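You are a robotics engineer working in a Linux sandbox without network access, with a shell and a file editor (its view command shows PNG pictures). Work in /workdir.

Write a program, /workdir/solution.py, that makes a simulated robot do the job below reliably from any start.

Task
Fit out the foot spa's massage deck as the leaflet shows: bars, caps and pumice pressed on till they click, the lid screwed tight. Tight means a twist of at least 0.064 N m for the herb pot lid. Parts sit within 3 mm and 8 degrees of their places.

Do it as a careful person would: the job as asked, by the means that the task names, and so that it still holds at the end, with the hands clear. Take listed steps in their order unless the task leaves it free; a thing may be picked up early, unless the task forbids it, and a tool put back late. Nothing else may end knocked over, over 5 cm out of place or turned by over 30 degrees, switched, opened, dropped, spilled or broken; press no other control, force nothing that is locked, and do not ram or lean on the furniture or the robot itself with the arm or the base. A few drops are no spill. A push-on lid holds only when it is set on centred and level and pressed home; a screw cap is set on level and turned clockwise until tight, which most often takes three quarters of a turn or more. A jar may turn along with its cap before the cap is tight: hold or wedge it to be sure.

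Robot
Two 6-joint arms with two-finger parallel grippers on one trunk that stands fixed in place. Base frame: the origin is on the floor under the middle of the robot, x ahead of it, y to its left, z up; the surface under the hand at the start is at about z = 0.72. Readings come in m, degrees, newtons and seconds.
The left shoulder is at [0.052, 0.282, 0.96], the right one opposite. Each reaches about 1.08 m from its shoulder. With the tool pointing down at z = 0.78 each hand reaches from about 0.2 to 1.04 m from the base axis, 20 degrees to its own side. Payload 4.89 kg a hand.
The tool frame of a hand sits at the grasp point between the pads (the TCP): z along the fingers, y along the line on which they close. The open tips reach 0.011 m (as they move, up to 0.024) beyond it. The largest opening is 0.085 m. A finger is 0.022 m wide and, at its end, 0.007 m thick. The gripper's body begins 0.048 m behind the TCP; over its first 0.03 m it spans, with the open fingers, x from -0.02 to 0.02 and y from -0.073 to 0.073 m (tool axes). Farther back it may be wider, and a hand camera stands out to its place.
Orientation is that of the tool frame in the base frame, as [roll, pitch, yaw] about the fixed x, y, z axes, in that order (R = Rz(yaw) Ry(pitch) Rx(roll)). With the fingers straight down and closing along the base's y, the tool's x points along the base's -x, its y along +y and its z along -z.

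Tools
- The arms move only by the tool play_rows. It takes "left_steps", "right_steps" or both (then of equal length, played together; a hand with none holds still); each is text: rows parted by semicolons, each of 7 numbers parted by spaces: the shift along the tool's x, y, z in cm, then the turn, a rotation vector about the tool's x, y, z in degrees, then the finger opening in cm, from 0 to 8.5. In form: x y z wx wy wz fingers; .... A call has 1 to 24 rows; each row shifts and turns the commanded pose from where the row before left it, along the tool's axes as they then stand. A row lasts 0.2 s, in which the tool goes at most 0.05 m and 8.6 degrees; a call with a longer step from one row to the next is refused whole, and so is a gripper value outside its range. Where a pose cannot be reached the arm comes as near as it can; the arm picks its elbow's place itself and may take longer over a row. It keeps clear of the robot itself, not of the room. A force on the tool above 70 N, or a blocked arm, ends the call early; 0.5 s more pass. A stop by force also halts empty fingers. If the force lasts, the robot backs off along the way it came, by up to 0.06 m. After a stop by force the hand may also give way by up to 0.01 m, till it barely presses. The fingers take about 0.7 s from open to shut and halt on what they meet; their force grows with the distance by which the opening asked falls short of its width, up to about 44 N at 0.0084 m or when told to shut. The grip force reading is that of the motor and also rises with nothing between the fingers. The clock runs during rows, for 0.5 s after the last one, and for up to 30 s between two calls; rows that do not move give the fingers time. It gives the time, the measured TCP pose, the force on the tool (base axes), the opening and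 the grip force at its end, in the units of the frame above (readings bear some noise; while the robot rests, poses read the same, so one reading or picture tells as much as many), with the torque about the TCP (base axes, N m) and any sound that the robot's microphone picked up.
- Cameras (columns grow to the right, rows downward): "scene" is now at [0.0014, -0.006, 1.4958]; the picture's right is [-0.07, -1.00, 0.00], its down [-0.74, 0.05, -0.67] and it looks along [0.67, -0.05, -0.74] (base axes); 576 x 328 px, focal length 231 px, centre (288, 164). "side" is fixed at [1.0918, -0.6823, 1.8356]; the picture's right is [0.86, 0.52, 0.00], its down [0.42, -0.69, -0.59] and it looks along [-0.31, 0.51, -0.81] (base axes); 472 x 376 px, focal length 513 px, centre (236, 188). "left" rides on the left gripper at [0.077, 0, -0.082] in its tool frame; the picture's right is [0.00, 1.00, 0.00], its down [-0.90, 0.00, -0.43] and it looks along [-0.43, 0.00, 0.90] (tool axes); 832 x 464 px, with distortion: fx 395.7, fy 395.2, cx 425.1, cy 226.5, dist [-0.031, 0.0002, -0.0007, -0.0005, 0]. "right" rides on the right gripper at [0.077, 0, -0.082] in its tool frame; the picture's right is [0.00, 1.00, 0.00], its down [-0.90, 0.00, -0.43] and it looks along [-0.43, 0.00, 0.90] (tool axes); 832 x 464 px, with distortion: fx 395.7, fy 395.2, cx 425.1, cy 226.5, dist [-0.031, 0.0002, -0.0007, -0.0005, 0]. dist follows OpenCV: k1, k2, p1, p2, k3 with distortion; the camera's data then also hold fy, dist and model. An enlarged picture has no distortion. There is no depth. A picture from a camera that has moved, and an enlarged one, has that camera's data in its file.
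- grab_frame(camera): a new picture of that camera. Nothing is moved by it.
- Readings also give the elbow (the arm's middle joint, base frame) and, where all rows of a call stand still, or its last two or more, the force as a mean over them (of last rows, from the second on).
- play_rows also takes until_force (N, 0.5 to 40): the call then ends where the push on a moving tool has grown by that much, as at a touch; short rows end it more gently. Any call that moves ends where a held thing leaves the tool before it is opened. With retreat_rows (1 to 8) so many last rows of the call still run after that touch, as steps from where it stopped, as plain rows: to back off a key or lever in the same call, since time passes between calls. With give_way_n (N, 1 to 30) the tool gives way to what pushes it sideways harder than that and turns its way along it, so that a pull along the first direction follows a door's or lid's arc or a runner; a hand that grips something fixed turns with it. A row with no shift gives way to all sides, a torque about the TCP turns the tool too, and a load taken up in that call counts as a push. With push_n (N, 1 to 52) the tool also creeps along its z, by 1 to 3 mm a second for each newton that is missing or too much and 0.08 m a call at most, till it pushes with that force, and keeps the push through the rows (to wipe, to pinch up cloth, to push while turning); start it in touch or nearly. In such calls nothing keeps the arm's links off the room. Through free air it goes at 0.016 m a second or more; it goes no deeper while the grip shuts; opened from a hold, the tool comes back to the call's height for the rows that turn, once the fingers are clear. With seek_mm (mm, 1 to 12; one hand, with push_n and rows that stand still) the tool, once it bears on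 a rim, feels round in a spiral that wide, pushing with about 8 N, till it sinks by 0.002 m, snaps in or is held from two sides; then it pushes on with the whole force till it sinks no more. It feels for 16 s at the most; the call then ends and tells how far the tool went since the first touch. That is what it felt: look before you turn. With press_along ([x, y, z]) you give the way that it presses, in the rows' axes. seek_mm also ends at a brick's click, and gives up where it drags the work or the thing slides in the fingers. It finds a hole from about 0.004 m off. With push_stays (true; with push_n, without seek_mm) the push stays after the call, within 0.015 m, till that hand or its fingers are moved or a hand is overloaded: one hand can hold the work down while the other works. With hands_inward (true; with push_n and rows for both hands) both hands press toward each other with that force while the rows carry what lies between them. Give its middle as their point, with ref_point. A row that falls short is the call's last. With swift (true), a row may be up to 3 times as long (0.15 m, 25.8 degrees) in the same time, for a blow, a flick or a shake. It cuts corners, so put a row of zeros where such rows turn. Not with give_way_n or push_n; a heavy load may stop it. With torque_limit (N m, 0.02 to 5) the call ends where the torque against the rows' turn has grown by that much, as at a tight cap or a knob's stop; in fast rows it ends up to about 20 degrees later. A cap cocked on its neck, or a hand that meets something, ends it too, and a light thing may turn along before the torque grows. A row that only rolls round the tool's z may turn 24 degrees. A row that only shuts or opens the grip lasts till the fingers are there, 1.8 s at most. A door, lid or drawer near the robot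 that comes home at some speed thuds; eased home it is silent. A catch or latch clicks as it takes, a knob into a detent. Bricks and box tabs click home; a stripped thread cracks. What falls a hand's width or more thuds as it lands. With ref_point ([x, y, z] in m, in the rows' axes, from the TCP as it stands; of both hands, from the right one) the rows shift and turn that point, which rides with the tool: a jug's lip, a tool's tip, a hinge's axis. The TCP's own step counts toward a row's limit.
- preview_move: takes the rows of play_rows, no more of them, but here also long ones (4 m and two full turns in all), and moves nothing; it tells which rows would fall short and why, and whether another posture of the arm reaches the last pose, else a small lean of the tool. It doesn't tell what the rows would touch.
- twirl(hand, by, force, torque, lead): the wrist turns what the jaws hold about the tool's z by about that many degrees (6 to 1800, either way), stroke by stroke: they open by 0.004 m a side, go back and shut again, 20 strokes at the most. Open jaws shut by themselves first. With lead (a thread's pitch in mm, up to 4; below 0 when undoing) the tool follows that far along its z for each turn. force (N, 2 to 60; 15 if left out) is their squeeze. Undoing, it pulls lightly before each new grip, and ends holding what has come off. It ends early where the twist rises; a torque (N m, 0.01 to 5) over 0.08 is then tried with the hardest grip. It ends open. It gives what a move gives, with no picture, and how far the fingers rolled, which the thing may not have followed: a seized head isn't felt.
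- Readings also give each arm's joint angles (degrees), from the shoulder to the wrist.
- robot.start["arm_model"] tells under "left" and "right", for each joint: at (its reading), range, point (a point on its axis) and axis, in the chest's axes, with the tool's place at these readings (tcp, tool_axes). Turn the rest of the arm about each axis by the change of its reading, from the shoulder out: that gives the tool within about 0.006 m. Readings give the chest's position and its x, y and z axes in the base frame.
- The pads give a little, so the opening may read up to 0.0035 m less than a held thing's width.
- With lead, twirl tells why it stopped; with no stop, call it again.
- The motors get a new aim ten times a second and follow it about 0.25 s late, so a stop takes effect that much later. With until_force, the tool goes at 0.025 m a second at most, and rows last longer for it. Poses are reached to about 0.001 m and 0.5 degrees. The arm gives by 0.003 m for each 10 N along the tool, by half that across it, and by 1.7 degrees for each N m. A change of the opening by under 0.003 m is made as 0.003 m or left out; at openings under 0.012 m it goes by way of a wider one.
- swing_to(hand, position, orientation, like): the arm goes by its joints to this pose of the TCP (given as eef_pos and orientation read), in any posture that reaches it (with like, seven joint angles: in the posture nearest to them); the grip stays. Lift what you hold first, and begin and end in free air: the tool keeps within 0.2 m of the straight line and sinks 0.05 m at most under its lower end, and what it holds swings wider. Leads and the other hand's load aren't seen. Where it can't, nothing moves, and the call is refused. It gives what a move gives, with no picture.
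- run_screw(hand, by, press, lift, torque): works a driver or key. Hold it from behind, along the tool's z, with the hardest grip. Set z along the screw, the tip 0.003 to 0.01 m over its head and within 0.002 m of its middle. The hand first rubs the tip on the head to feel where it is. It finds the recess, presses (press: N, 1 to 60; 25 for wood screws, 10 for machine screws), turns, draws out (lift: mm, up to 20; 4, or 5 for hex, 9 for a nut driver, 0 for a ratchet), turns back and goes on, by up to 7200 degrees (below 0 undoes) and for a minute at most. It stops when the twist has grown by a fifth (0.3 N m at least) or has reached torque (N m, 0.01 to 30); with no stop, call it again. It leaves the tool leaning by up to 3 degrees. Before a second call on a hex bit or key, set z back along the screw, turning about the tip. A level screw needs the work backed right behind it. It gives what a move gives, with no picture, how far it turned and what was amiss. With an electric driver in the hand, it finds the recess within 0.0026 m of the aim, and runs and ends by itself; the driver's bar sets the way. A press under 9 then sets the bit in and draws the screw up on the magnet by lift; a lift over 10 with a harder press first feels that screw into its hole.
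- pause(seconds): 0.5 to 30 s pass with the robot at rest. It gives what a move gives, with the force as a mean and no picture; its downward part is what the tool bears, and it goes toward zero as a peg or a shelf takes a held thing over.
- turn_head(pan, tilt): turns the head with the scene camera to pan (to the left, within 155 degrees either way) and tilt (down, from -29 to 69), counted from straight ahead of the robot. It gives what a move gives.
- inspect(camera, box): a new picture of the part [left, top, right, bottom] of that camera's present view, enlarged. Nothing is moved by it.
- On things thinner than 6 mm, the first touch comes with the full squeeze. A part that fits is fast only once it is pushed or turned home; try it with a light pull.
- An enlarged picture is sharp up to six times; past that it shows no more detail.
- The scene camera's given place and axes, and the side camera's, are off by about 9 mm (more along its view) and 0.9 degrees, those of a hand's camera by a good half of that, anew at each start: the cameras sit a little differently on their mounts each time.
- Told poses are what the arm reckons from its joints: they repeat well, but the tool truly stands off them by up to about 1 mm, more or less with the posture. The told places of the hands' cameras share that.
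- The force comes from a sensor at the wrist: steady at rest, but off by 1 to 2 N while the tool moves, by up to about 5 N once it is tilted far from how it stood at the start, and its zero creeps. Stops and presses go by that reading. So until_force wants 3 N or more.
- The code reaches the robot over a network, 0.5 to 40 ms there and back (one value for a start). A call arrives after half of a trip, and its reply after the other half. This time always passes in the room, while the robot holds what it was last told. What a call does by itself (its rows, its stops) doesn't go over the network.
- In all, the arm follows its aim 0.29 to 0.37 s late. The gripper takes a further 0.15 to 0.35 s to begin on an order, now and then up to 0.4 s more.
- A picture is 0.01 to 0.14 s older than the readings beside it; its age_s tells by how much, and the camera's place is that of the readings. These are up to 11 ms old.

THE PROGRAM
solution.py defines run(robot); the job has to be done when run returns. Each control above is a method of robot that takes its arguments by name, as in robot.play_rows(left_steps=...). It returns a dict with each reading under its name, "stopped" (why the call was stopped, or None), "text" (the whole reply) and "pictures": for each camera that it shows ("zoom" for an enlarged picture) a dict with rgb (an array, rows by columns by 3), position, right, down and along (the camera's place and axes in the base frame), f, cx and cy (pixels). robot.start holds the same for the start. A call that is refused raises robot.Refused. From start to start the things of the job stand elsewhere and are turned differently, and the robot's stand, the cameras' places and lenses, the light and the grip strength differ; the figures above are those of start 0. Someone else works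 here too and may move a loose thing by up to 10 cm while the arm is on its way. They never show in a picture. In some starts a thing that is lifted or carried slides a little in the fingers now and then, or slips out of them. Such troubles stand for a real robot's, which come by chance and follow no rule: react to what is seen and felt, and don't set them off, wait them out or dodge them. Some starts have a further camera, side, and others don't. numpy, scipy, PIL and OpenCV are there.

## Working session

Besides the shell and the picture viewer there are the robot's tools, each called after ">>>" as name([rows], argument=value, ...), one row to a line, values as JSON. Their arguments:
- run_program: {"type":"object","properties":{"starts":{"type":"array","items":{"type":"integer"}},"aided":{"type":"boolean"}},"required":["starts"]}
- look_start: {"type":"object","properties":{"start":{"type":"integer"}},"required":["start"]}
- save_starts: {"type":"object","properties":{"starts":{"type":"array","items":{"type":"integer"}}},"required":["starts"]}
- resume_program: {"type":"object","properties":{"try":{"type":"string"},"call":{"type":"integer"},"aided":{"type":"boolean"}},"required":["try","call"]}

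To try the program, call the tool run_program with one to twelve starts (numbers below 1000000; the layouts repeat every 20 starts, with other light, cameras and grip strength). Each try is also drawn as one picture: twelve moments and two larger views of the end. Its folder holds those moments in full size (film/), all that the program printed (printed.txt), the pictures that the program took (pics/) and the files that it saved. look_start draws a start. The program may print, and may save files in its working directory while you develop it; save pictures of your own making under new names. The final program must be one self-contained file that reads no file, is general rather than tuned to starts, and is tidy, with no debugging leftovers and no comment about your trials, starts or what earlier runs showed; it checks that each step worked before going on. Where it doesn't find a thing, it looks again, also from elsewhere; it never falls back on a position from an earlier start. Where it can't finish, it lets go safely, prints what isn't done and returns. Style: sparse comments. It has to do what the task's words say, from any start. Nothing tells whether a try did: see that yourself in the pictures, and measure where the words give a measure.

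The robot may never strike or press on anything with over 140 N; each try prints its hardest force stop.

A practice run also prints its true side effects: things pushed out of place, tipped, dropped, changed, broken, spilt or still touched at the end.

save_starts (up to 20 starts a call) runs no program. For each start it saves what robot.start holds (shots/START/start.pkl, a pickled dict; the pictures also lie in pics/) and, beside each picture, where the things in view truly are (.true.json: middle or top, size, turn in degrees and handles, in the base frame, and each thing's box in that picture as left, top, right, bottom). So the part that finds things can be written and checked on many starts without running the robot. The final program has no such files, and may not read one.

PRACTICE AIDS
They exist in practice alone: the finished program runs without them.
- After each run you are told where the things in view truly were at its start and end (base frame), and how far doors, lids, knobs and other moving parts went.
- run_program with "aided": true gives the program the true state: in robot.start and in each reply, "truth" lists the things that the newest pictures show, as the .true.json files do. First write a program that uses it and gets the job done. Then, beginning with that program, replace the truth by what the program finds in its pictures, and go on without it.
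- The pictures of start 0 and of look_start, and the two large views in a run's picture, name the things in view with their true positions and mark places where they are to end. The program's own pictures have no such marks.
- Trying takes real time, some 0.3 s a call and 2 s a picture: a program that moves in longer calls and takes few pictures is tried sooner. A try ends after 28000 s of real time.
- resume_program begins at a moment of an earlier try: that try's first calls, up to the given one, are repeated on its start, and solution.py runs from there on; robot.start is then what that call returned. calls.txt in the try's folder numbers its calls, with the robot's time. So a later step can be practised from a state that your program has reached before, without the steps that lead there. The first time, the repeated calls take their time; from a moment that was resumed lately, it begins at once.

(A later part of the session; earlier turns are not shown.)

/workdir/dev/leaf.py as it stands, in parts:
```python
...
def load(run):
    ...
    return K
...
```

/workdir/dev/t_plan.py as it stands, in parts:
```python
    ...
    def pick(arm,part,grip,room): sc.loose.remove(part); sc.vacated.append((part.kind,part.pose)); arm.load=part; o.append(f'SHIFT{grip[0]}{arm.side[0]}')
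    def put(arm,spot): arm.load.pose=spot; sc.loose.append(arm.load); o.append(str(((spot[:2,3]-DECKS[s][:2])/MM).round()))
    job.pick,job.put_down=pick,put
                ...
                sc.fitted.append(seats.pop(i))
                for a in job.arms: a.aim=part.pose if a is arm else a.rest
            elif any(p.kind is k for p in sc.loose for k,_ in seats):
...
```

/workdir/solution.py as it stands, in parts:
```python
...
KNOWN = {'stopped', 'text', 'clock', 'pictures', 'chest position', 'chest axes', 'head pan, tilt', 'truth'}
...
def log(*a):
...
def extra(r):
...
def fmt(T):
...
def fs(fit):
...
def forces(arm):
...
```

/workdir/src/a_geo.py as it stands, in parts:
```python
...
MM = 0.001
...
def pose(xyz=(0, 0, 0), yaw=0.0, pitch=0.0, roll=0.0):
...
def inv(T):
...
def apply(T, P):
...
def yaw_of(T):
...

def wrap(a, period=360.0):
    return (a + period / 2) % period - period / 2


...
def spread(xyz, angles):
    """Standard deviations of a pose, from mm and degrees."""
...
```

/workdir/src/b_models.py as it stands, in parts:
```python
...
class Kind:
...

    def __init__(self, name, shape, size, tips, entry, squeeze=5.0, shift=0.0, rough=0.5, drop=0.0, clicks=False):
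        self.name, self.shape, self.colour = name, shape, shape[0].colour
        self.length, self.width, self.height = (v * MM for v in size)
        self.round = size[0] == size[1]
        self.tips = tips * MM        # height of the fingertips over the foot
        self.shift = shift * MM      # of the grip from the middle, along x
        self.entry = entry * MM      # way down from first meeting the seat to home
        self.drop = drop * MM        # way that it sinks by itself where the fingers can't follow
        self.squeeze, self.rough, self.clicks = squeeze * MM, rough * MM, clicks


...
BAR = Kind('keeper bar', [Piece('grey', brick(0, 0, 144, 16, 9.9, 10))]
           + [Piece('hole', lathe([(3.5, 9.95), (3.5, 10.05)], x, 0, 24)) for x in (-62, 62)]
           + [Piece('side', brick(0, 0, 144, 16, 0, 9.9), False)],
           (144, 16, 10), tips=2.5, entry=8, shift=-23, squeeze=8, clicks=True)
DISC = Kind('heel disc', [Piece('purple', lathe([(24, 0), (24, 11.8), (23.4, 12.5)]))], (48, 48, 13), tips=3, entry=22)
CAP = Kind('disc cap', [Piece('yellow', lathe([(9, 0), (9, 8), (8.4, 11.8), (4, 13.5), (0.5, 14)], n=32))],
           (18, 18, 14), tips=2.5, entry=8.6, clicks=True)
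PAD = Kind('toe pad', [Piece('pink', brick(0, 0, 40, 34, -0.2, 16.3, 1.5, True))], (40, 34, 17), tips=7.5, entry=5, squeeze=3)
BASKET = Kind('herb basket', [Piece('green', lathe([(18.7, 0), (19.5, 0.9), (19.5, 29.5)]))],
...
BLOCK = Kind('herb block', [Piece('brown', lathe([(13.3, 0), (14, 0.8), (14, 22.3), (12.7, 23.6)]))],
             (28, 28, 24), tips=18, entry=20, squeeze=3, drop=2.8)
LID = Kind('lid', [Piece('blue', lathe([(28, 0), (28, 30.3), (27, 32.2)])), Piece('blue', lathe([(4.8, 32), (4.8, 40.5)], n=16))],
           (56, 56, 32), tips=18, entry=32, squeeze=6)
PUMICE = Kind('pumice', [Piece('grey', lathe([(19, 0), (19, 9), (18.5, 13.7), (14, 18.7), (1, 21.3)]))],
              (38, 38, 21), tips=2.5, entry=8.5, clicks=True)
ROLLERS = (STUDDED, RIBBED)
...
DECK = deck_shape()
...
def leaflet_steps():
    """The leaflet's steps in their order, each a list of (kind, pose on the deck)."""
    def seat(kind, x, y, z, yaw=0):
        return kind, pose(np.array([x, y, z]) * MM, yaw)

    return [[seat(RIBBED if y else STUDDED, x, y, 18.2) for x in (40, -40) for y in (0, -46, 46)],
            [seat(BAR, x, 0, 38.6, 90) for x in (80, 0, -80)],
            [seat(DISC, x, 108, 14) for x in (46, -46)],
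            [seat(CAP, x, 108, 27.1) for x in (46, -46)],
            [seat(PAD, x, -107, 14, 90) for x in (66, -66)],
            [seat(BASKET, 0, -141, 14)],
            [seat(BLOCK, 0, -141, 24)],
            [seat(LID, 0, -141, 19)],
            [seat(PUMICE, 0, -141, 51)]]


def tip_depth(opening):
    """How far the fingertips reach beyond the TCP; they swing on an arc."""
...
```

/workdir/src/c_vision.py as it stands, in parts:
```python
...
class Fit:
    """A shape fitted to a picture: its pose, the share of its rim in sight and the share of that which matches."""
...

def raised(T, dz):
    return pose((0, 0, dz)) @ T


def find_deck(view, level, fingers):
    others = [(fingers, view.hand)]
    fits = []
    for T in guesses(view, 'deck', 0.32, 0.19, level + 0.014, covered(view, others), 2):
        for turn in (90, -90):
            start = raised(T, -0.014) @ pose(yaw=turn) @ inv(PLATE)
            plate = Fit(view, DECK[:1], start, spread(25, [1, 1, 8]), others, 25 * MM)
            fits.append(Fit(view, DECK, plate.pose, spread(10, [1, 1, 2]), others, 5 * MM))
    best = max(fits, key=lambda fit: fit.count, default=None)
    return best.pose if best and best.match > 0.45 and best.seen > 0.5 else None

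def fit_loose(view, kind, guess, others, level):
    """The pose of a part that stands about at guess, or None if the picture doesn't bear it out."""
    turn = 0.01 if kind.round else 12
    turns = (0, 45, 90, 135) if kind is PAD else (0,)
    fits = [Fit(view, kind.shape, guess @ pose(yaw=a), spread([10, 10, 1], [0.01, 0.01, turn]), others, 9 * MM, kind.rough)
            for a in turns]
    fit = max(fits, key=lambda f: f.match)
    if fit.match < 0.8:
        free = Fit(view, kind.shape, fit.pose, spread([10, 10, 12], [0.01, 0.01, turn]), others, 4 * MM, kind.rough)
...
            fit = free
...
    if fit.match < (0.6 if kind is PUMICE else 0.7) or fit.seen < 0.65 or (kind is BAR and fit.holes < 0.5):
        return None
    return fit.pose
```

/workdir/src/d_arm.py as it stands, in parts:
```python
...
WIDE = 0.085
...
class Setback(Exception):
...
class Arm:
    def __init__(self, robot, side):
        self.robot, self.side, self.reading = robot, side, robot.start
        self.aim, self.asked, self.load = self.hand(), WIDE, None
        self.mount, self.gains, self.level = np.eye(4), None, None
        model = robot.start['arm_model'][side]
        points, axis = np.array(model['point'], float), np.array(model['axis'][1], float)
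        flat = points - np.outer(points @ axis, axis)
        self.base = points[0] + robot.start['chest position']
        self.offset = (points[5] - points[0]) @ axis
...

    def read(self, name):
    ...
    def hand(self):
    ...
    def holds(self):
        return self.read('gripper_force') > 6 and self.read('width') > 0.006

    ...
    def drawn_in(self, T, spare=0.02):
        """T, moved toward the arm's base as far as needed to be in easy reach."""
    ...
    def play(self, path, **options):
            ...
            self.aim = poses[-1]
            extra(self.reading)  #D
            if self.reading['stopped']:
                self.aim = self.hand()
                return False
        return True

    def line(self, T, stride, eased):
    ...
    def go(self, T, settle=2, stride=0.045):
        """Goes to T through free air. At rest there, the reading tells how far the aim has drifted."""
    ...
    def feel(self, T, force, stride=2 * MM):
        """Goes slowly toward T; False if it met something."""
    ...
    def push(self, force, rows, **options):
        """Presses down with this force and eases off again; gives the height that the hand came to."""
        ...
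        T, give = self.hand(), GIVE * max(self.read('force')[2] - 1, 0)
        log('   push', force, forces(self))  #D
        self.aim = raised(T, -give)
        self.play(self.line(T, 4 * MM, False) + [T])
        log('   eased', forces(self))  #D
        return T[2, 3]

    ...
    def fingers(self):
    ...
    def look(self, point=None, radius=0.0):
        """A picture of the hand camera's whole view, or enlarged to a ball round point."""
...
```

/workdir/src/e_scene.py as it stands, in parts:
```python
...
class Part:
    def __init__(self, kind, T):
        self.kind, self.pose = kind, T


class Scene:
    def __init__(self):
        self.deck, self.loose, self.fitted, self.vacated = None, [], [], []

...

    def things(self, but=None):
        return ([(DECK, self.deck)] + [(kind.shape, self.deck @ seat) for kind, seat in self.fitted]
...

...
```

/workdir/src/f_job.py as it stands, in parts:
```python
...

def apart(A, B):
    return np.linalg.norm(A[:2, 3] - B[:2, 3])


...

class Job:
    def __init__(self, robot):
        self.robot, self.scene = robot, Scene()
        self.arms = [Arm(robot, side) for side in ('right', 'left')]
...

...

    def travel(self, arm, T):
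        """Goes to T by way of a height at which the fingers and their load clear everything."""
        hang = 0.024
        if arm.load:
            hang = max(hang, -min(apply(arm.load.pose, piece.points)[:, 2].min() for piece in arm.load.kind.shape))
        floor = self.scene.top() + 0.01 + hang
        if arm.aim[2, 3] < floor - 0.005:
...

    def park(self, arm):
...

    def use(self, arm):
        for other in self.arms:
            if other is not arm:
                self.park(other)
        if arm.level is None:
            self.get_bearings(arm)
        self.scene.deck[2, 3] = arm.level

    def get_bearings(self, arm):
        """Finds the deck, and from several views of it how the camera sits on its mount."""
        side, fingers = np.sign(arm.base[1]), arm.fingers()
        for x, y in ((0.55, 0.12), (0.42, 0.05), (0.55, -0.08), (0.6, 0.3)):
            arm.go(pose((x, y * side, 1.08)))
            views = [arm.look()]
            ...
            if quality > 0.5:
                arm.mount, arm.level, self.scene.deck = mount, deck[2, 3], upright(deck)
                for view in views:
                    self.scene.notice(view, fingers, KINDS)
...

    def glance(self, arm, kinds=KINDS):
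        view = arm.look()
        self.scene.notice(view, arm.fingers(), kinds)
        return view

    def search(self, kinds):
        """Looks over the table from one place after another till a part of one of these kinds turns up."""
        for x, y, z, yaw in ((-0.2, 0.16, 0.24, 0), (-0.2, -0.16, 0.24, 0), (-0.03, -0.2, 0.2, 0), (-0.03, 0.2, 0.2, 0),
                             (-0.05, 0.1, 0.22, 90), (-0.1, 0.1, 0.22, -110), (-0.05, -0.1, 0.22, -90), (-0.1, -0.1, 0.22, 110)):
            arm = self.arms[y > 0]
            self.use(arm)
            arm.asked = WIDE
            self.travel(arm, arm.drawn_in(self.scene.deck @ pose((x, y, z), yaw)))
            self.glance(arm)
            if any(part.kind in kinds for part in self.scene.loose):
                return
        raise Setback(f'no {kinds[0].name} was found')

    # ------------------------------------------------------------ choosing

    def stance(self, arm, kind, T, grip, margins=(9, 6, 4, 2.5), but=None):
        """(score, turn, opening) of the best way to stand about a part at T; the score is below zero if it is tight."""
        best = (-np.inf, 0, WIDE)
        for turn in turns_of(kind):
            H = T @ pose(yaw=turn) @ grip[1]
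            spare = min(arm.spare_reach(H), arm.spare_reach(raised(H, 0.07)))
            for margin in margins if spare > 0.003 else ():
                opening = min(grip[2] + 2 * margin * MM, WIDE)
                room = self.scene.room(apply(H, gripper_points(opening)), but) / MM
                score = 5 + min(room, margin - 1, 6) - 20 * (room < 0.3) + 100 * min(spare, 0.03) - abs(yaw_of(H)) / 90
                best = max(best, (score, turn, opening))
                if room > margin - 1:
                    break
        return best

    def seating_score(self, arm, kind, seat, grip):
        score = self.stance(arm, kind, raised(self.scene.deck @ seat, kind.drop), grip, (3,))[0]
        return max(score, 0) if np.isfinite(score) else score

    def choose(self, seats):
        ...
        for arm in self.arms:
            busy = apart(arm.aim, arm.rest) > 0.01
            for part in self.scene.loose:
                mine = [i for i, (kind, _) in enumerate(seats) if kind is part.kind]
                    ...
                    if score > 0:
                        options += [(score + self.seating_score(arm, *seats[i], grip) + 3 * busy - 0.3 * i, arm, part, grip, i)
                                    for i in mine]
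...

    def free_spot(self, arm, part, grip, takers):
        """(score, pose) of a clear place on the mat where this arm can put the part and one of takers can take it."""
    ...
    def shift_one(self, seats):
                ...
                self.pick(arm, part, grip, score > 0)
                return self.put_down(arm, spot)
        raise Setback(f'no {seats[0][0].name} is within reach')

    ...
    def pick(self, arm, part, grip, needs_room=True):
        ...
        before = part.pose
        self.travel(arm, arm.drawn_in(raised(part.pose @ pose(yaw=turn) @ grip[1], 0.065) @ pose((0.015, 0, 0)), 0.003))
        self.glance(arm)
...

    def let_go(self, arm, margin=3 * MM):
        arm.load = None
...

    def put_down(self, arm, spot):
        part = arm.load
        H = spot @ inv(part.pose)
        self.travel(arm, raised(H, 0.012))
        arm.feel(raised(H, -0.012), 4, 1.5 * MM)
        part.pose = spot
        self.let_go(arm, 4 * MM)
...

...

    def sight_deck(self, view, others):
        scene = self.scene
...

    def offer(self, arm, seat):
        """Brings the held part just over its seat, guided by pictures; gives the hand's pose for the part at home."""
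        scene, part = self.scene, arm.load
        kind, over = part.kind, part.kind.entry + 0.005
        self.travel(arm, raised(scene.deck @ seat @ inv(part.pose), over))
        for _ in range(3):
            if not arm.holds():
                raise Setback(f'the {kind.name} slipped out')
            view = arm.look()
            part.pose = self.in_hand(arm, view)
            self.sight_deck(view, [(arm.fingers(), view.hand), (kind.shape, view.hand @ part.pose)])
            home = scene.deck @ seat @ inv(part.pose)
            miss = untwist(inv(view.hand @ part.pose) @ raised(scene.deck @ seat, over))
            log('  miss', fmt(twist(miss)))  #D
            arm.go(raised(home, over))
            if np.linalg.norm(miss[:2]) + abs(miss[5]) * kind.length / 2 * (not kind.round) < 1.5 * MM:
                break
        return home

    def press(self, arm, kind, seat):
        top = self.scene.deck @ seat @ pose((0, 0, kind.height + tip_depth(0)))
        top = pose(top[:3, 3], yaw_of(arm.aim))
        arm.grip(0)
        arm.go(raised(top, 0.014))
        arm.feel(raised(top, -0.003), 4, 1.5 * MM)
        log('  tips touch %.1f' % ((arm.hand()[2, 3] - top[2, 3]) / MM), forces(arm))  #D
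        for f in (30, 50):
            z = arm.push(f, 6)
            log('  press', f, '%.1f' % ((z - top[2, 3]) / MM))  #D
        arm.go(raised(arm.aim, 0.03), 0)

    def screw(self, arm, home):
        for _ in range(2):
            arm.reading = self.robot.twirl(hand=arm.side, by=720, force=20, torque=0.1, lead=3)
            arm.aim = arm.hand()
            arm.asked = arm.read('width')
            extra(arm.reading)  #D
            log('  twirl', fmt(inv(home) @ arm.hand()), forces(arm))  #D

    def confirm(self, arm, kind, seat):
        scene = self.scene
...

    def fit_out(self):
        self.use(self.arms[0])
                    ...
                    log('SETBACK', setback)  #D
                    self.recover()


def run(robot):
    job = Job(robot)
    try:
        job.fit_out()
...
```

View /workdir/pics/m1.png

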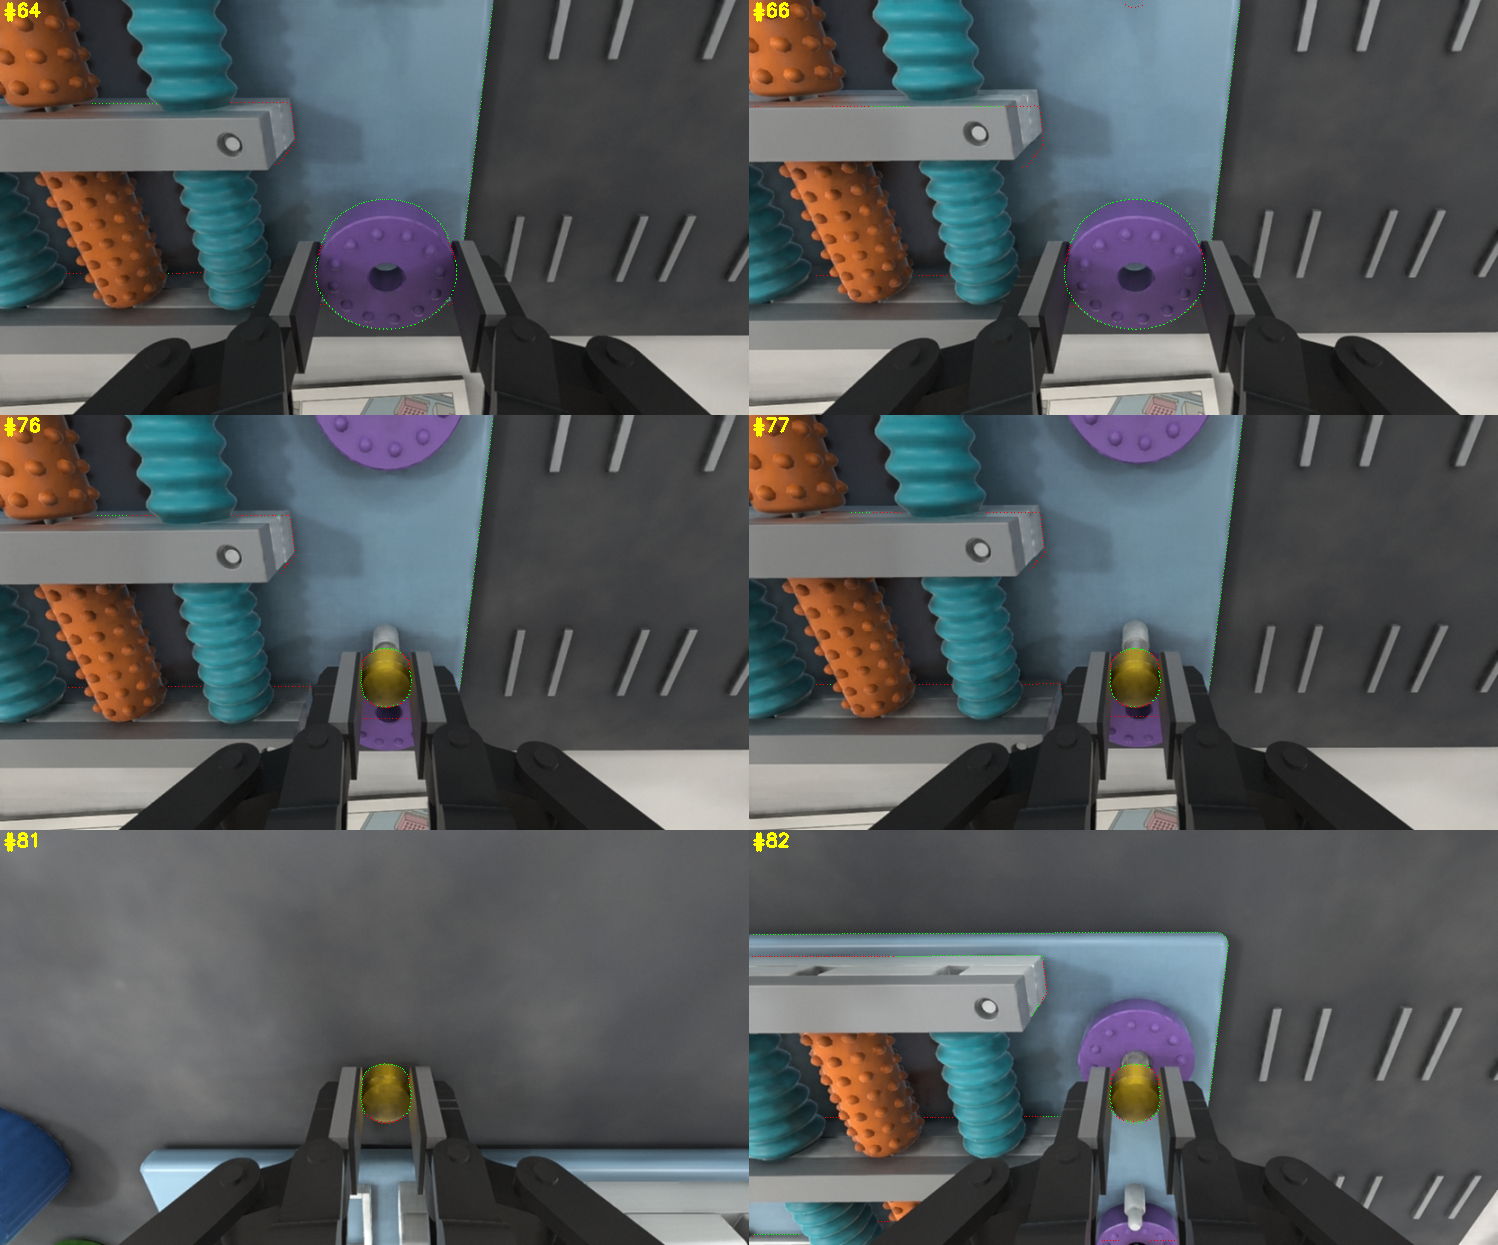

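```bash
cd /workdir && grep -h -A9 "== .* toe pad" runs/009_start0/printed.txt runs/009_start11/printed.txt | grep -E "grip|held|miss|deck" | cut -c1-140 | head -14; grep -h "gap" runs/009_start0/printed.txt runs/009_start11/printed.txt | awk '{print $7}' | tr '\n' ' '; grep -h "SETBACK\|shift" runs/009_start0/printed.txt runs/009_start11/printed.txt | cut -c1-200
python3 - <<'E'
s=open('src/b_models.py').read()
s=s.replace("tips=7.5, entry=5, squeeze=3)","tips=7.5, entry=5, squeeze=6)")
s=s.replace("(56, 56, 32), tips=18, entry=32, squeeze=6)","(56, 56, 32), tips=18, entry=26, squeeze=6, short=4.5)")
s=s.replace("(38, 38, 21), tips=2.5, entry=8.5, clicks=True)","(38, 38, 22), tips=2.5, entry=8.5, short=1.5, clicks=True)")
s=s.replace("entry=8.6, clicks=True)","entry=8.6, short=2.2, clicks=True)")
s=s.replace("shift=-23, squeeze=8, clicks=True)","shift=-23, squeeze=8, short=1.2, clicks=True)")
s=s.replace("squeeze=3, drop=2.8)","squeeze=3, short=2.8)")
s=s.replace("drop=0.0, clicks","short=0.0, clicks")
s=s.replace("self.drop = drop * MM        # way that it sinks by itself where the fingers can't follow","self.short = short * MM      # last of that way, which it doesn't go by being lowered")
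s=s.replace("seat(LID, 0, -141, 19)","seat(LID, 0, -141, 22)").replace("seat(PUMICE, 0, -141, 51)","seat(PUMICE, 0, -141, 54.2)")
open('src/b_models.py','w').write(s)

s=open('src/c_vision.py').read()
a=s.index("def fit_loose")
s=s[:a]+'''def fit_loose(view, kind, guess, others, level):
    """The pose of a part that stands about at guess, or None if the picture doesn't bear it out."""
    def fitted(T, xy, z, reach):
        return Fit(view, kind.shape, T, spread([xy, xy, z], [0.01, 0.01, 0.01 if kind.round else 12]), others, reach * MM, kind.rough)

    fit = max((fitted(guess @ pose(yaw=a), 10, 0.01, 9) for a in ((0, 45, 90, 135) if kind is PAD else (0,))),
              key=lambda f: f.match)
    if fit.match < 0.8:
        free = fitted(fit.pose, 10, 12, 4)
        if abs(free.pose[2, 3] - level) < 0.003:
            free = fitted(raised(free.pose, level - free.pose[2, 3]), 10, 0.01, 4)
        if free.match > max(fit.match + 0.1, 0.78) and -0.016 < free.pose[2, 3] - level < 0.055:
            fit = free
    view.notes.append('%s m%.2f s%.2f h%.2f %s' % (kind.name, fit.match, fit.seen, fit.holes, (fit.pose[:3, 3] / MM).round(1)))  #D
    if fit.match < (0.6 if kind is PUMICE else 0.7) or fit.seen < 0.65 or (kind is BAR and fit.holes < 0.5):
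        return None
    return upright(fit.pose)
'''
s=s.replace('''def raised(T, dz):
    return pose((0, 0, dz)) @ T


''','')
open('src/c_vision.py','w').write(s)
s=open('src/a_geo.py').read()
s=s.replace('''def wrap(''','''def raised(T, dz):
    return pose((0, 0, dz)) @ T


def upright(T):
    return pose(T[:3, 3], yaw_of(T))


def apart(A, B):
    return np.linalg.norm(A[:2, 3] - B[:2, 3])


def wrap(''')
open('src/a_geo.py','w').write(s)

s=open('src/d_arm.py').read()
s=s.replace("return self.read('gripper_force') > 6 and self.read('width') > 0.006","return self.read('width') > self.asked + 1.3 * MM")
s=s.replace("self.mount, self.gains, self.level = np.eye(4), None, None","self.mount, self.gains, self.level, self.clicked = np.eye(4), None, None, False")
s=s.replace("            extra(self.reading)  #D\n","            extra(self.reading)  #D\n            self.clicked |= any(line.startswith('heard') and ('snap' in line or 'click' in line)\n                                for line in self.reading['text'].splitlines())\n")
s=s.replace("        log('   push', force, forces(self))  #D\n","").replace("        log('   eased', forces(self))  #D\n","")
open('src/d_arm.py','w').write(s)

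s=open('src/f_job.py').read()
a=s.index("def apart("); b=s.index("class Job")
s=s[:a]+s[b:]
s=s.replace("raised(self.scene.deck @ seat, kind.drop)","raised(self.scene.deck @ seat, kind.short)")
s=s.replace("self.robot, self.scene = robot, Scene()","self.robot, self.scene, self.busy = robot, Scene(), None")
a=s.index("    def use(self, arm):"); b=s.index("    def get_bearings")
s=s[:a]+'''    def use(self, arm):
        if arm is self.busy:
            return
        self.park(self.arms[arm is self.arms[0]])
        known = arm.level is not None
        if not known:
            self.get_bearings(arm)
        self.busy = arm
        self.scene.set_level(arm.level)
        if known:
            self.survey(arm)

'''+s[b:]
s=s.replace("""                arm.mount, arm.level, self.scene.deck = mount, deck[2, 3], upright(deck)
""","""                arm.mount, arm.level = mount, deck[2, 3]
                self.scene.set_level(arm.level)
                self.scene.deck = upright(deck)
""")
s=s.replace("""    def search(self, kinds):""","""    def survey(self, arm):
        \"\"\"Takes the deck's pose anew from a view of all of it.\"\"\"
        scene, arm.asked = self.scene, WIDE
        self.travel(arm, arm.drawn_in(pose(apply(scene.deck, (-0.04, -0.015, 0.19)))))
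        view = arm.look()
        others = scene.things()[1:] + [(arm.fingers(), view.hand)]
        fit = Fit(view, DECK, scene.deck, spread([5, 5, 0.01], [0.01, 0.01, 2]), others, 5 * MM)
        log('  survey', fs(fit), fmt(fit.pose))  #D
        if fit.match > 0.4:
            scene.deck = upright(fit.pose)
        return view

    def search(self, kinds):""")
s=s.replace("""            busy = apart(arm.aim, arm.rest) > 0.01
""","").replace("3 * busy","3 * (arm is self.busy)")
a=s.index("        view = arm.look()\n        fit = Fit(view, kind.shape, T, spread([4, 4, 0.1]"); b=s.index("    def let_go")
s=s[:a]+'''        view = arm.look()
        fit = Fit(view, kind.shape, T, spread([6, 6, 0.01], [0.01, 0.01, 0.01 if kind.round else 3]),
                  scene.things(part) + [(arm.fingers(), view.hand)], 6 * MM, kind.rough)
        middle = apply(T, (0, 0, kind.height / 2))
        slants = [(middle - v.cam[:3, 3])[:2] / (v.cam[2, 3] - middle[2]) for v in (above, view)]
        error = (fit.pose - T)[:2, 3] @ (slants[1] - slants[0]) / np.sum((slants[1] - slants[0]) ** 2)
        log('  around', fs(fit), 'vs above', fmt(inv(T) @ fit.pose), 'z error %.1f' % (error / MM))  #D
        if fit.match < 0.5 or apart(fit.pose, T) > 0.008:
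            raise Setback(f'the {kind.name} is not between the fingers')
        if abs(error) > 0.003:
            part.pose = pose((*(-error * slants[0]), error)) @ part.pose
            raise Setback(f'the {kind.name} stands at another height')
        arm.grip(grip[2] - kind.squeeze, 2)
        log('  grip', forces(arm))  #D
        if not arm.holds() or abs(arm.read('width') - grip[2] + 0.001) > 0.004:
            raise Setback(f'the grip on the {kind.name} failed')
        scene.loose.remove(part)
        scene.vacated.append((kind, part.pose))
        part.pose = inv(grip[1])
        part.pose[:3, 3] = apply(inv(view.hand), fit.pose[:3, 3]) * [1, 0, 1]
        arm.load, arm.clicked = part, False
        log('  load', fmt(part.pose))  #D

    def in_hand(self, arm, view):
        kind, held = arm.load.kind, arm.load.pose
        others = [(arm.fingers(), view.hand)]
        turn = 0.01 if kind.round else 1
        fit = Fit(view, kind.shape, view.hand @ held, spread([3, 1, 0.01], [0.1, 0.1, turn]), others, 3 * MM, kind.rough)
        free = Fit(view, kind.shape, fit.pose, spread([5, 1, 5], [1, 8, turn]), others, 4 * MM, kind.rough)
        log('  held', fs(fit), fmt(inv(view.hand) @ fit.pose), 'free', fs(free), fmt(inv(view.hand) @ free.pose), forces(arm)[-10:])  #D
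        if fit.match < 0.45 or apart(inv(view.hand) @ fit.pose, held) > 1.1 * MM or free.match > fit.match + 0.2:
            arm.load.pose = inv(view.hand) @ free.pose
            raise Setback(f'the {kind.name} has slid in the fingers')
        return inv(view.hand) @ fit.pose

'''+s[b:]
s=s.replace("""        self.glance(arm)
        if part not in scene.loose or apart""","""        above = self.glance(arm)
        if part not in scene.loose or apart""")
s=s.replace("raised(part.pose @ pose(yaw=turn) @ grip[1], 0.065) @ pose((0.015, 0, 0))","raised(part.pose @ pose(yaw=turn) @ grip[1], 0.065) @ pose((0.005 if kind is BAR else 0.025, 0, 0))")
s=s.replace("""        H = spot @ inv(part.pose)
        self.travel(arm, raised(H, 0.012))
        arm.feel(raised(H, -0.012), 4, 1.5 * MM)
""","""        H = spot @ inv(grip)
        H[2, 3] += spot[2, 3] - part.foot(H)
        self.travel(arm, raised(H, 0.012))
        arm.feel(raised(H, -0.012), 4, 1.5 * MM)
""").replace("def put_down(self, arm, spot):","def put_down(self, arm, spot, grip):").replace("return self.put_down(arm, spot)","return self.put_down(arm, spot, inv(grip[1]))")
s=s.replace("""        hang = 0.024
        if arm.load:
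            hang = max(hang, -min(apply(arm.load.pose, piece.points)[:, 2].min() for piece in arm.load.kind.shape))
""","""        hang = max(0.024, T[2, 3] - arm.load.foot(T) if arm.load else 0)
""")
a=s.index("    def sight_deck"); b=s.index("    def fit_out")
s=s[:a]+'''    def offer(self, arm, seat):
        """Brings the held part just over its seat, guided by pictures; gives the hand's pose for the part at home."""
        scene, part = self.scene, arm.load
        kind, over = part.kind, part.kind.entry + 0.005
        self.travel(arm, raised(scene.deck @ seat @ inv(part.pose), over))
        if not arm.holds():
            raise Setback(f'the {kind.name} slipped out')
        view = arm.look()
        part.pose = self.in_hand(arm, view)
        others = scene.things()[1:] + [(arm.fingers(), view.hand), (kind.shape, view.hand @ part.pose)]
        deck = Fit(view, DECK, scene.deck, spread([0.07, 0.07, 0.01], [0.01, 0.01, 0.03]), others, 1.3 * MM)
        log('  deck', fs(deck), fmt(deck.pose), 'at seat', fmt(inv(scene.deck @ seat) @ deck.pose @ seat))  #D
        home = upright(deck.pose) @ seat @ inv(part.pose)
        arm.go(raised(home, over))
        return home

    def lower(self, arm, home):
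        """Lowers the held part into its seat. Where it meets the rim, it is lifted and tried a little aside."""
        kind = arm.load.kind
        deepest = kind.short if kind is BLOCK else -0.003
        for aside in ((0, 0), (1, 0), (-1, 0), (0, 1), (0, -1), (2, 0), (-2, 0)):
            T = home @ pose((*np.array(aside) * MM, 0))
            if any(aside):
                arm.go(raised(T, arm.hand()[2, 3] - T[2, 3] + 0.003))
            arm.feel(raised(T, deepest), 4, 1.5 * MM)
            gap = arm.hand()[2, 3] - home[2, 3] - kind.short
            log('  gap', aside, '%.1f' % (gap / MM), fmt(inv(home) @ arm.hand()), forces(arm))  #D
            if not arm.holds():
                raise Setback(f'the {kind.name} slipped out')
            if gap < (3 if kind is LID else 2) * MM:
                return
            arm.go(raised(arm.aim, 0.003), 0)
        raise Setback(f'the {kind.name} does not go into its seat')

    def press(self, arm, kind, seat):
        """Presses a part home with the shut fingertips."""
        top = pose(apply(self.scene.deck @ seat, (0, 0, kind.height + tip_depth(0))), yaw_of(arm.aim))
        arm.asked = 0.0
        arm.go(raised(top, 0.03), 0)
        arm.go(raised(top, 0.012))
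        arm.feel(raised(top, -0.003), 4, 1.5 * MM)
        log('  tips touch %.1f' % ((arm.hand()[2, 3] - top[2, 3]) / MM), forces(arm))  #D
        for force in (30, 50, 52):
            if not arm.clicked:
                gap = arm.push(force, 6) - top[2, 3]
                log('  press', force, '%.1f' % (gap / MM))  #D
        arm.go(raised(arm.aim, 0.03), 0)
        if not arm.clicked:
            raise Setback(f'the {kind.name} did not click')

    def screw(self, arm, home):
        for _ in range(4):
            arm.reading = self.robot.twirl(hand=arm.side, by=720, force=20, torque=0.12, lead=3)
            arm.aim, arm.asked = arm.hand(), arm.read('width')
            extra(arm.reading)  #D
            log('  twirl', fmt(inv(home) @ arm.hand()), forces(arm), {k: v for k, v in arm.reading.items() if k not in KNOWN and not k.startswith(('left', 'right'))})  #D
            if arm.reading['fingers rolled'] < 15:
                return
        raise Setback('the lid does not come tight')

    def is_seated(self, arm, view, kind, seat):
        scene = self.scene
        T = scene.deck @ seat
        others = [thing for thing in scene.things() if not np.allclose(thing[1], T)] + [(arm.fingers(), view.hand)]
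        fit = Fit(view, kind.shape, T, spread([3, 3, 0.01], [0.01, 0.01, 0.01 if kind.round else 2]), others, 4 * MM, kind.rough)
        log('  seated', kind.name, fs(fit), fmt(inv(T) @ fit.pose))  #D
        return fit.match > 0.6 and apart(fit.pose, T) < 0.003

    def fit_part(self, arm, part, grip, seat):
        kind = part.kind
        log('==', arm.side, kind.name, fmt(part.pose), '->', fmt(seat), grip[0])  #D
        self.pick(arm, part, grip)
        turn = self.stance(arm, kind, raised(self.scene.deck @ seat, kind.short), grip, (3,))[1]
        home = self.offer(arm, seat @ pose(yaw=turn))
        self.lower(arm, home)
        if kind is LID:
            arm.load = None
            self.screw(arm, home)
            arm.go(raised(arm.aim, 0.05), 0)
        else:
            self.let_go(arm)
        if kind.clicks:
            self.press(arm, kind, seat)
        self.scene.fitted.append((kind, seat))
        if not self.is_seated(arm, self.survey(arm), kind, seat):
            self.scene.fitted.pop()
            raise Setback(f'the {kind.name} is not seen in its seat')

    def recover(self):
        arm = self.busy
        if arm.load and arm.holds():
            part = arm.load
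            grip = (0, inv(upright(part.pose)), part.kind.width)
            spot = self.free_spot(arm, Part(part.kind, arm.aim), grip, self.arms)[1]
            self.put_down(arm, spot, inv(grip[1]))
        elif arm.load or arm.holds():
            self.let_go(arm)
        T = upright(arm.aim)
        T[2, 3] = self.scene.level + 0.16
        arm.go(raised(arm.aim, T[2, 3] - arm.aim[2, 3]), 0)
        arm.asked = WIDE
        arm.go(arm.drawn_in(T @ pose((-0.02, 0, 0))))
        self.glance(arm)

'''+s[b:]
s=s.replace("""                    self.recover()
""","""                    try:
                        self.recover()
                    except Setback as again:
                        log('SETBACK AGAIN', again)  #D
                        self.recover()
""")
open('src/f_job.py','w').write(s)
s=open('src/e_scene.py').read()
s=s.replace("""        self.kind, self.pose = kind, T
""","""        self.kind, self.pose = kind, T

    def foot(self, hand):
        \"\"\"Height of the lowest point of a part that is held, with the hand at the given pose.\"\"\"
        return min(apply(hand @ self.pose, piece.points)[:, 2].min() for piece in self.kind.shape)
""")
s=s.replace("""    def things(""","""    def set_level(self, level):
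        \"\"\"Each arm reckons heights a little differently.\"\"\"
        if self.deck is not None:
            for part in self.loose:
                part.pose = raised(part.pose, level - self.level)
            self.deck = raised(self.deck, level - self.level)

    def things(""")
open('src/e_scene.py','w').write(s)
E
sed -i "s/if arm.reading\['fingers rolled'\] < 15:/if float(re.search(r'fingers rolled: *(-?[\\\\d.]+)', arm.reading['text']).group(1)) < 15:/" src/f_job.py; sed -i '1s/^/import re\n\n/' src/a_geo.py; grep -n "fingers rolled" src/f_job.py
sed -i 's/def put(arm,spot):/def put(arm,spot,g):/; s/for a in job.arms: a.aim=part.pose if a is arm else a.rest/job.busy=arm/' dev/t_plan.py
python3 build.py && python3 -m pyflakes solution.py; python3 dev/t_plan.py 0 11
```

```text
[ 519 c315 #82]   grip F[-0.4  0.   0.5] T[-0.01 -0.07  0.  ] w33.6 g7
[ 519 c316 #83]   held m0.75 s1.00 r0.15 (0.2 -0.1 -30.2 | 0.0 -0.0 -0.2) free m0.70 s1.00 r0.04 (1.1 0.0 -31.1 | -0.1 -3.2 -0.3)
[ 528 c320 #84]   held m0.76 s1.00 r0.13 (0.1 -0.1 -30.2 | -0.0 -0.0 -0.2) free m0.75 s1.00 r0.04 (1.0 -0.1 -31.1 | -0.3 -2.8 -0.4)
[ 528 c320 #84]   deck m0.87 s0.47 r0.06 (746.3 -50.0 730.1 | -0.0 -0.0 0.1)
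[ 528 c320 #84]   miss (-0.1 0.4 0.8 | -0.1 0.1 0.1)
[ 556 c335 #87]   grip F[0.9 1.2 0.7] T[-0.13  0.16  0.01] w33.2 g7
[ 556 c336 #88]   held m0.75 s1.00 r0.11 (0.0 0.2 -29.9 | 0.0 0.0 -0.1) free m0.73 s1.00 r0.05 (1.4 0.0 -31.6 | 0.1 -2.5 -0.0)
[ 564 c340 #89]   held m0.79 s0.88 r0.17 (0.0 0.3 -29.9 | -0.0 0.0 -0.2) free m0.76 s1.00 r0.05 (1.6 0.0 -32.0 | 0.1 -2.1 -0.1)
[ 564 c340 #89]   deck m0.56 s0.09 r0.13 (746.2 -50.8 728.2 | 0.0 -0.0 -0.1)
[ 564 c340 #89]   miss (0.5 -1.1 -0.4 | 0.2 0.1 0.0)
[ 628 c340 #84]   grip F[-0.7 -0.4  0.6] T[ 0.03 -0.1   0.  ] w33.7 g8
[ 628 c341 #85]   held m0.75 s1.00 r0.04 (-0.2 0.0 -29.4 | -0.0 0.0 0.2) free m0.73 s1.00 r0.03 (0.7 -0.0 -30.4 | -0.0 -1.6 0.1)
[ 637 c345 #86]   held m0.76 s1.00 r0.06 (-0.3 -0.0 -29.4 | -0.0 -0.0 0.2) free m0.76 s1.00 r0.04 (0.6 -0.0 -30.3 | -0.0 -1.9 0.1)
[ 637 c345 #86]   deck m0.84 s0.38 r0.03 (795.9 -149.1 728.7 | 0.0 0.0 -0.1)
-0.1 0.1 -0.4 -0.0 0.4 -0.0 0.2 0.2 -0.0 -0.0 0.4 -0.3 -0.0 -0.5 0.5 -0.1 -0.2 -0.1 0.3 -0.2 0.5 0.2 0.2 0.2 -0.2 0.2 -0.5 0.5 -0.1 0.3 -0.2 0.7 -0.0 -0.4 0.3 -0.3 -0.2 0.1 [  91 c44 #15] SETBACK the left arm was stopped on its way
[ 136 c74 #24] SETBACK the left arm was stopped on its way
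[  88 c40 #14] SETBACK the studded roller is not between the fingers
[ 188 c97 #30] == shift left ribbed roller 14.0 (863.6 154.6 730.0 | -0.0 0.0 -0.0) (0.0 0.0 29.4 | 0.0 0.0 0.0) -> (754.7 95.4 728.9 | 0.0 0.0 0.0)
[ 258 c130 #38] == shift left studded roller 13.7 (865.7 36.6 728.0 | 0.0 0.0 0.1) (0.0 0.0 29.4 | 0.0 0.0 0.0) -> (754.6 35.4 729.0 | 0.0 0.0 0.0)
317:            if float(re.search(r'fingers rolled: *(-?[\d.]+)', arm.reading['text']).group(1)) < 15:
0 1s l:rol24 l:rol27 l:rol27 l:rol27 l:rol26 l:rol26 l:bar25 l:bar25 l:bar25 l:dis27 l:dis27 l:cap27 l:pad24 r:pad23 r:bas27 r:blo27!
11 2s r:rol24 r:rol26 r:rol26 l:rol23 l:rol25 SHIFT0l [-40. 245.] r:rol24 r:bar25 r:bar25 r:bar25 r:dis27 r:dis27 r:cap27 r:pad26 r:pad25 r:bas27 r:blo27!
python3.13: No module named pyflakes
```

```bash
cd /workdir && grep -B7 -A7 "stopped on its way" runs/009_start0/printed.txt | cut -c1-190; grep -n "gap" runs/009_start0/printed.txt runs/009_start11/printed.txt | sed -E 's/.*gap \(([^|]*)\|.*/\1/' | awk '{printf "%s ", $3}'
```

```text
[  77 c35 #12] == left ribbed roller (815.6 195.4 729.7 | -0.0 0.0 0.2) -> (40.0 46.0 18.2 | 0.0 0.0 0.0) 0
[  80 c37 #13] look (815.4 195.5 729.9 | -0.0 0.0 0.1) 14.0 0 0.044000000000000004
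[  86 c40 #14]   around m0.94 s1.00 r0.05 vs above (-0.2 -0.2 -0.0 | -0.0 0.0 -0.0) hand off (-0.4 -0.9 -0.8 | 0.1 -0.1 -0.2)
[  88 c41 #14]   grip F[-0.3 -0.6  0.4] T[ 0.03 -0.04  0.01] w25.2 g17
[  88 c41 #14]   load (0.1 0.0 -28.6 | 0.0 0.0 0.0)
[  88 c42 #15]   held m0.83 s0.99 r0.09 (-0.1 0.1 -28.7 | -0.0 0.0 -0.0) free m0.90 s0.99 r0.09 (-0.4 0.1 -29.0 | -0.1 1.5 0.0)
[  91 c44 #15]    ~ stopped in row 7 (left hand): the held thing left the tool; the commanded pose is now the measured one
[  91 c44 #15] SETBACK the left arm was stopped on its way
[  96 c49 #16] == left ribbed roller (705.5 195.4 729.3 | -0.0 0.0 0.3) -> (40.0 46.0 18.2 | 0.0 0.0 0.0) 0
[ 100 c51 #17] look (705.4 195.5 729.7 | -0.0 0.0 0.1) 14.0 0 0.044000000000000004
[ 105 c54 #18]   around m0.94 s1.00 r0.08 vs above (-0.3 -0.1 -0.0 | 0.0 0.0 -0.1) hand off (-0.6 -0.8 0.4 | -0.0 0.0 -0.1)
[ 107 c55 #18]   grip F[ 0.2 -0.2  0.4] T[0.03 0.02 0.  ] w25.2 g17
[ 107 c55 #18]   load (0.3 0.0 -29.8 | 0.0 0.0 0.0)
[ 107 c56 #19]   held m0.89 s0.95 r0.10 (0.3 -0.0 -29.8 | 0.0 0.0 -0.2) free m0.90 s0.95 r0.09 (-0.0 -0.1 -30.0 | -0.1 1.2 -0.2)
[ 113 c60 #20]   held m0.95 s0.98 r0.18 (0.2 -0.0 -29.8 | -0.0 0.0 0.0) free m0.94 s0.98 r0.13 (0.9 0.0 -30.6 | 0.0 -0.6 0.0)
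--
[ 124 c66 #21] == left ribbed roller (802.0 162.4 730.2 | -0.0 0.0 -6.2) -> (40.0 -46.0 18.2 | 0.0 0.0 0.0) 0
[ 127 c68 #22] look (802.1 162.4 730.2 | 0.0 0.0 -6.1) 13.9 0 0.044000000000000004
[ 132 c71 #23]   around m0.95 s1.00 r0.08 vs above (-0.2 -0.1 0.0 | 0.0 0.0 -0.2) hand off (-0.3 -1.0 -0.5 | 0.2 0.1 -0.0)
[ 134 c72 #23]   grip F[-0.2 -0.4  0.1] T[ 0.07 -0.04  0.01] w26.0 g17
[ 134 c72 #23]   load (0.1 0.0 -28.9 | 0.0 0.0 0.0)
[ 134 c73 #24]   held m0.80 s1.00 r0.08 (-0.1 0.1 -28.9 | -0.0 0.0 -0.2) free m0.84 s1.00 r0.09 (-0.4 -0.0 -29.2 | -0.1 1.3 -0.3)
[ 136 c74 #24]    ~ stopped in row 3 (left hand): the held thing left the tool; the commanded pose is now the measured one
[ 136 c74 #24] SETBACK the left arm was stopped on its way
[ 141 c79 #25] == left ribbed roller (803.1 162.4 730.1 | -0.0 0.0 -2.8) -> (40.0 -46.0 18.2 | 0.0 0.0 0.0) 0
[ 144 c81 #26] look (802.9 162.1 730.0 | 0.0 0.0 -2.9) 14.0 0 0.044000000000000004
[ 150 c84 #27]   around m0.98 s1.00 r0.07 vs above (-0.1 0.1 0.0 | 0.0 0.0 -0.2) hand off (-0.0 -1.1 -0.5 | 0.2 0.1 0.3)
[ 152 c85 #27]   grip F[ 0.2 -0.3  0.4] T[0.04 0.01 0.  ] w25.6 g17
[ 152 c85 #27]   load (-0.0 0.0 -28.9 | 0.0 0.0 0.0)
[ 152 c86 #28]   held m0.80 s0.99 r0.14 (-0.1 -0.1 -28.9 | -0.0 0.0 -0.5) free m0.82 s0.99 r0.09 (-0.4 -0.0 -29.2 | -0.1 1.3 -0.2)
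[ 158 c90 #29]   held m0.81 s1.00 r0.22 (-0.2 0.2 -28.9 | -0.0 0.0 -0.0) free m0.90 s1.00 r0.24 (0.8 0.1 -30.0 | 0.0 -0.5 -0.0)
-1.5 -0.5 18.2 0.3 -0.6 -1.9 1.1 0.2 0.8 -0.9 -0.8 7.1 8.5 -0.9 0.1 0.1 2.6 13.1 4.5 -0.4 -1.8 -0.2 0.3 -0.1 -0.4 1.2 1.3 0.9 13.3 0.1 2.5 10.7 0.2 -0.0 0.5 2.5 7.2 5.2 
```

```bash
cd /workdir && grep -E -B7 -A3 "gap \(\S+ \S+ (18\.2|7\.1|8\.5) " runs/009_start0/printed.txt | grep -v "stopped in" | cut -c1-160; python3 dev/show.py 009_start0 15 16 29 30 -s 0.9
```

```text
[ 152 c85 #27]   grip F[ 0.2 -0.3  0.4] T[0.04 0.01 0.  ] w25.6 g17
[ 152 c85 #27]   load (-0.0 0.0 -28.9 | 0.0 0.0 0.0)
[ 152 c86 #28]   held m0.80 s0.99 r0.14 (-0.1 -0.1 -28.9 | -0.0 0.0 -0.5) free m0.82 s0.99 r0.09 (-0.4 -0.0 -29.2 | -0.1 1.3 -0.2)
[ 158 c90 #29]   held m0.81 s1.00 r0.22 (-0.2 0.2 -28.9 | -0.0 0.0 -0.0) free m0.90 s1.00 r0.24 (0.8 0.1 -30.0 | 0.0 -0.5 -0.0)
[ 158 c90 #29]   deck m0.68 s0.40 r0.08 (746.0 -50.0 730.1 | -0.0 -0.0 0.0)
[ 158 c90 #29]   miss (-0.4 -0.1 -0.3 | 0.1 0.2 -0.1)
[ 161 c92 #29]   gap (0.7 -0.4 18.2 | -0.1 -0.2 0.1) F[-0.6 -0.5  0.9] T[ 0.06 -0.02  0.  ] w25.6 g16
[ 166 c96 #30]   deck m0.73 s0.59 r0.09 (745.5 -49.8 730.1 | -0.0 -0.0 0.1)
[ 166 c96 #30]   seated m0.97 s0.91 r0.06 (-0.6 0.6 1.1 | 0.0 1.3 -0.0)
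[ 166 c96 #30] == left ribbed roller (705.7 135.5 729.9 | 0.0 0.0 0.1) -> (-40.0 -46.0 18.2 | 0.0 0.0 0.0) 0
--
[ 440 c264 #72]   grip F[-0.3 -0.4  0. ] T[ 0.07 -0.02 -0.02] w18.4 g21
[ 440 c264 #72]   load (-0.3 0.0 -25.7 | 0.0 0.0 0.0)
[ 440 c265 #73]   held m0.80 s1.00 r0.05 (-0.1 0.1 -25.7 | 0.0 0.0 -0.0) free m0.80 s1.00 r0.04 (-0.4 0.1 -25.4 | 0.0 0.6 0.0)
[ 446 c269 #74]   held m0.71 s1.00 r0.06 (-0.2 0.1 -25.7 | -0.0 -0.0 -0.0) free m0.71 s1.00 r0.04 (-0.0 0.1 -26.3 | -0.0 2.8 -0.0)
[ 446 c269 #74]   deck m0.60 s0.08 r0.01 (746.9 -49.8 730.0 | 0.0 0.0 0.1)
[ 446 c269 #74]   miss (0.6 0.8 -0.2 | -0.1 -0.1 0.1)
[ 450 c271 #74]   gap (-0.5 -0.3 7.1 | 0.2 0.1 -0.0) F[-0.9  0.1 -0.4] T[ 0.07 -0.02 -0.01] w18.4 g21
[ 459 c276 #74]   tips touch 1.8 F[-0.5 -0.2  0.6] T[ 0.04 -0.04 -0.01] w0.0 g36
[ 461 c277 #74]    ~ heard: snap
--
[ 481 c290 #77]   grip F[-0.5  0.   0.2] T[ 0.   -0.06 -0.02] w18.4 g22
[ 481 c290 #77]   load (-0.8 0.0 -27.6 | 0.0 0.0 0.0)
[ 481 c291 #78]   held m0.84 s1.00 r0.06 (-0.8 0.1 -27.6 | -0.0 -0.0 0.0) free m0.87 s1.00 r0.06 (0.0 0.1 -28.7 | -0.0 -0.3 0.0)
[ 486 c295 #79]   held m0.78 s1.00 r0.19 (-0.7 0.0 -27.6 | 0.0 -0.0 0.0) free m0.77 s1.00 r0.05 (0.4 0.1 -29.2 | -0.1 -0.0 0.0)
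[ 486 c295 #79]   deck m0.89 s0.21 r0.02 (746.5 -49.8 730.0 | 0.0 0.0 0.1)
[ 486 c295 #79]   miss (0.0 0.5 -0.9 | -0.0 0.1 0.0)
[ 489 c297 #79]   gap (-0.7 -0.0 8.5 | 0.0 -0.1 0.0) F[-0.4  0.2  0.1] T[-0.03 -0.03 -0.02] w18.4 g21
[ 498 c302 #79]   tips touch 1.6 F[-0.7 -0.1  1.2] T[ 0.   -0.09 -0.01] w0.0 g34
[ 500 c303 #79]    ~ heard: snap
```

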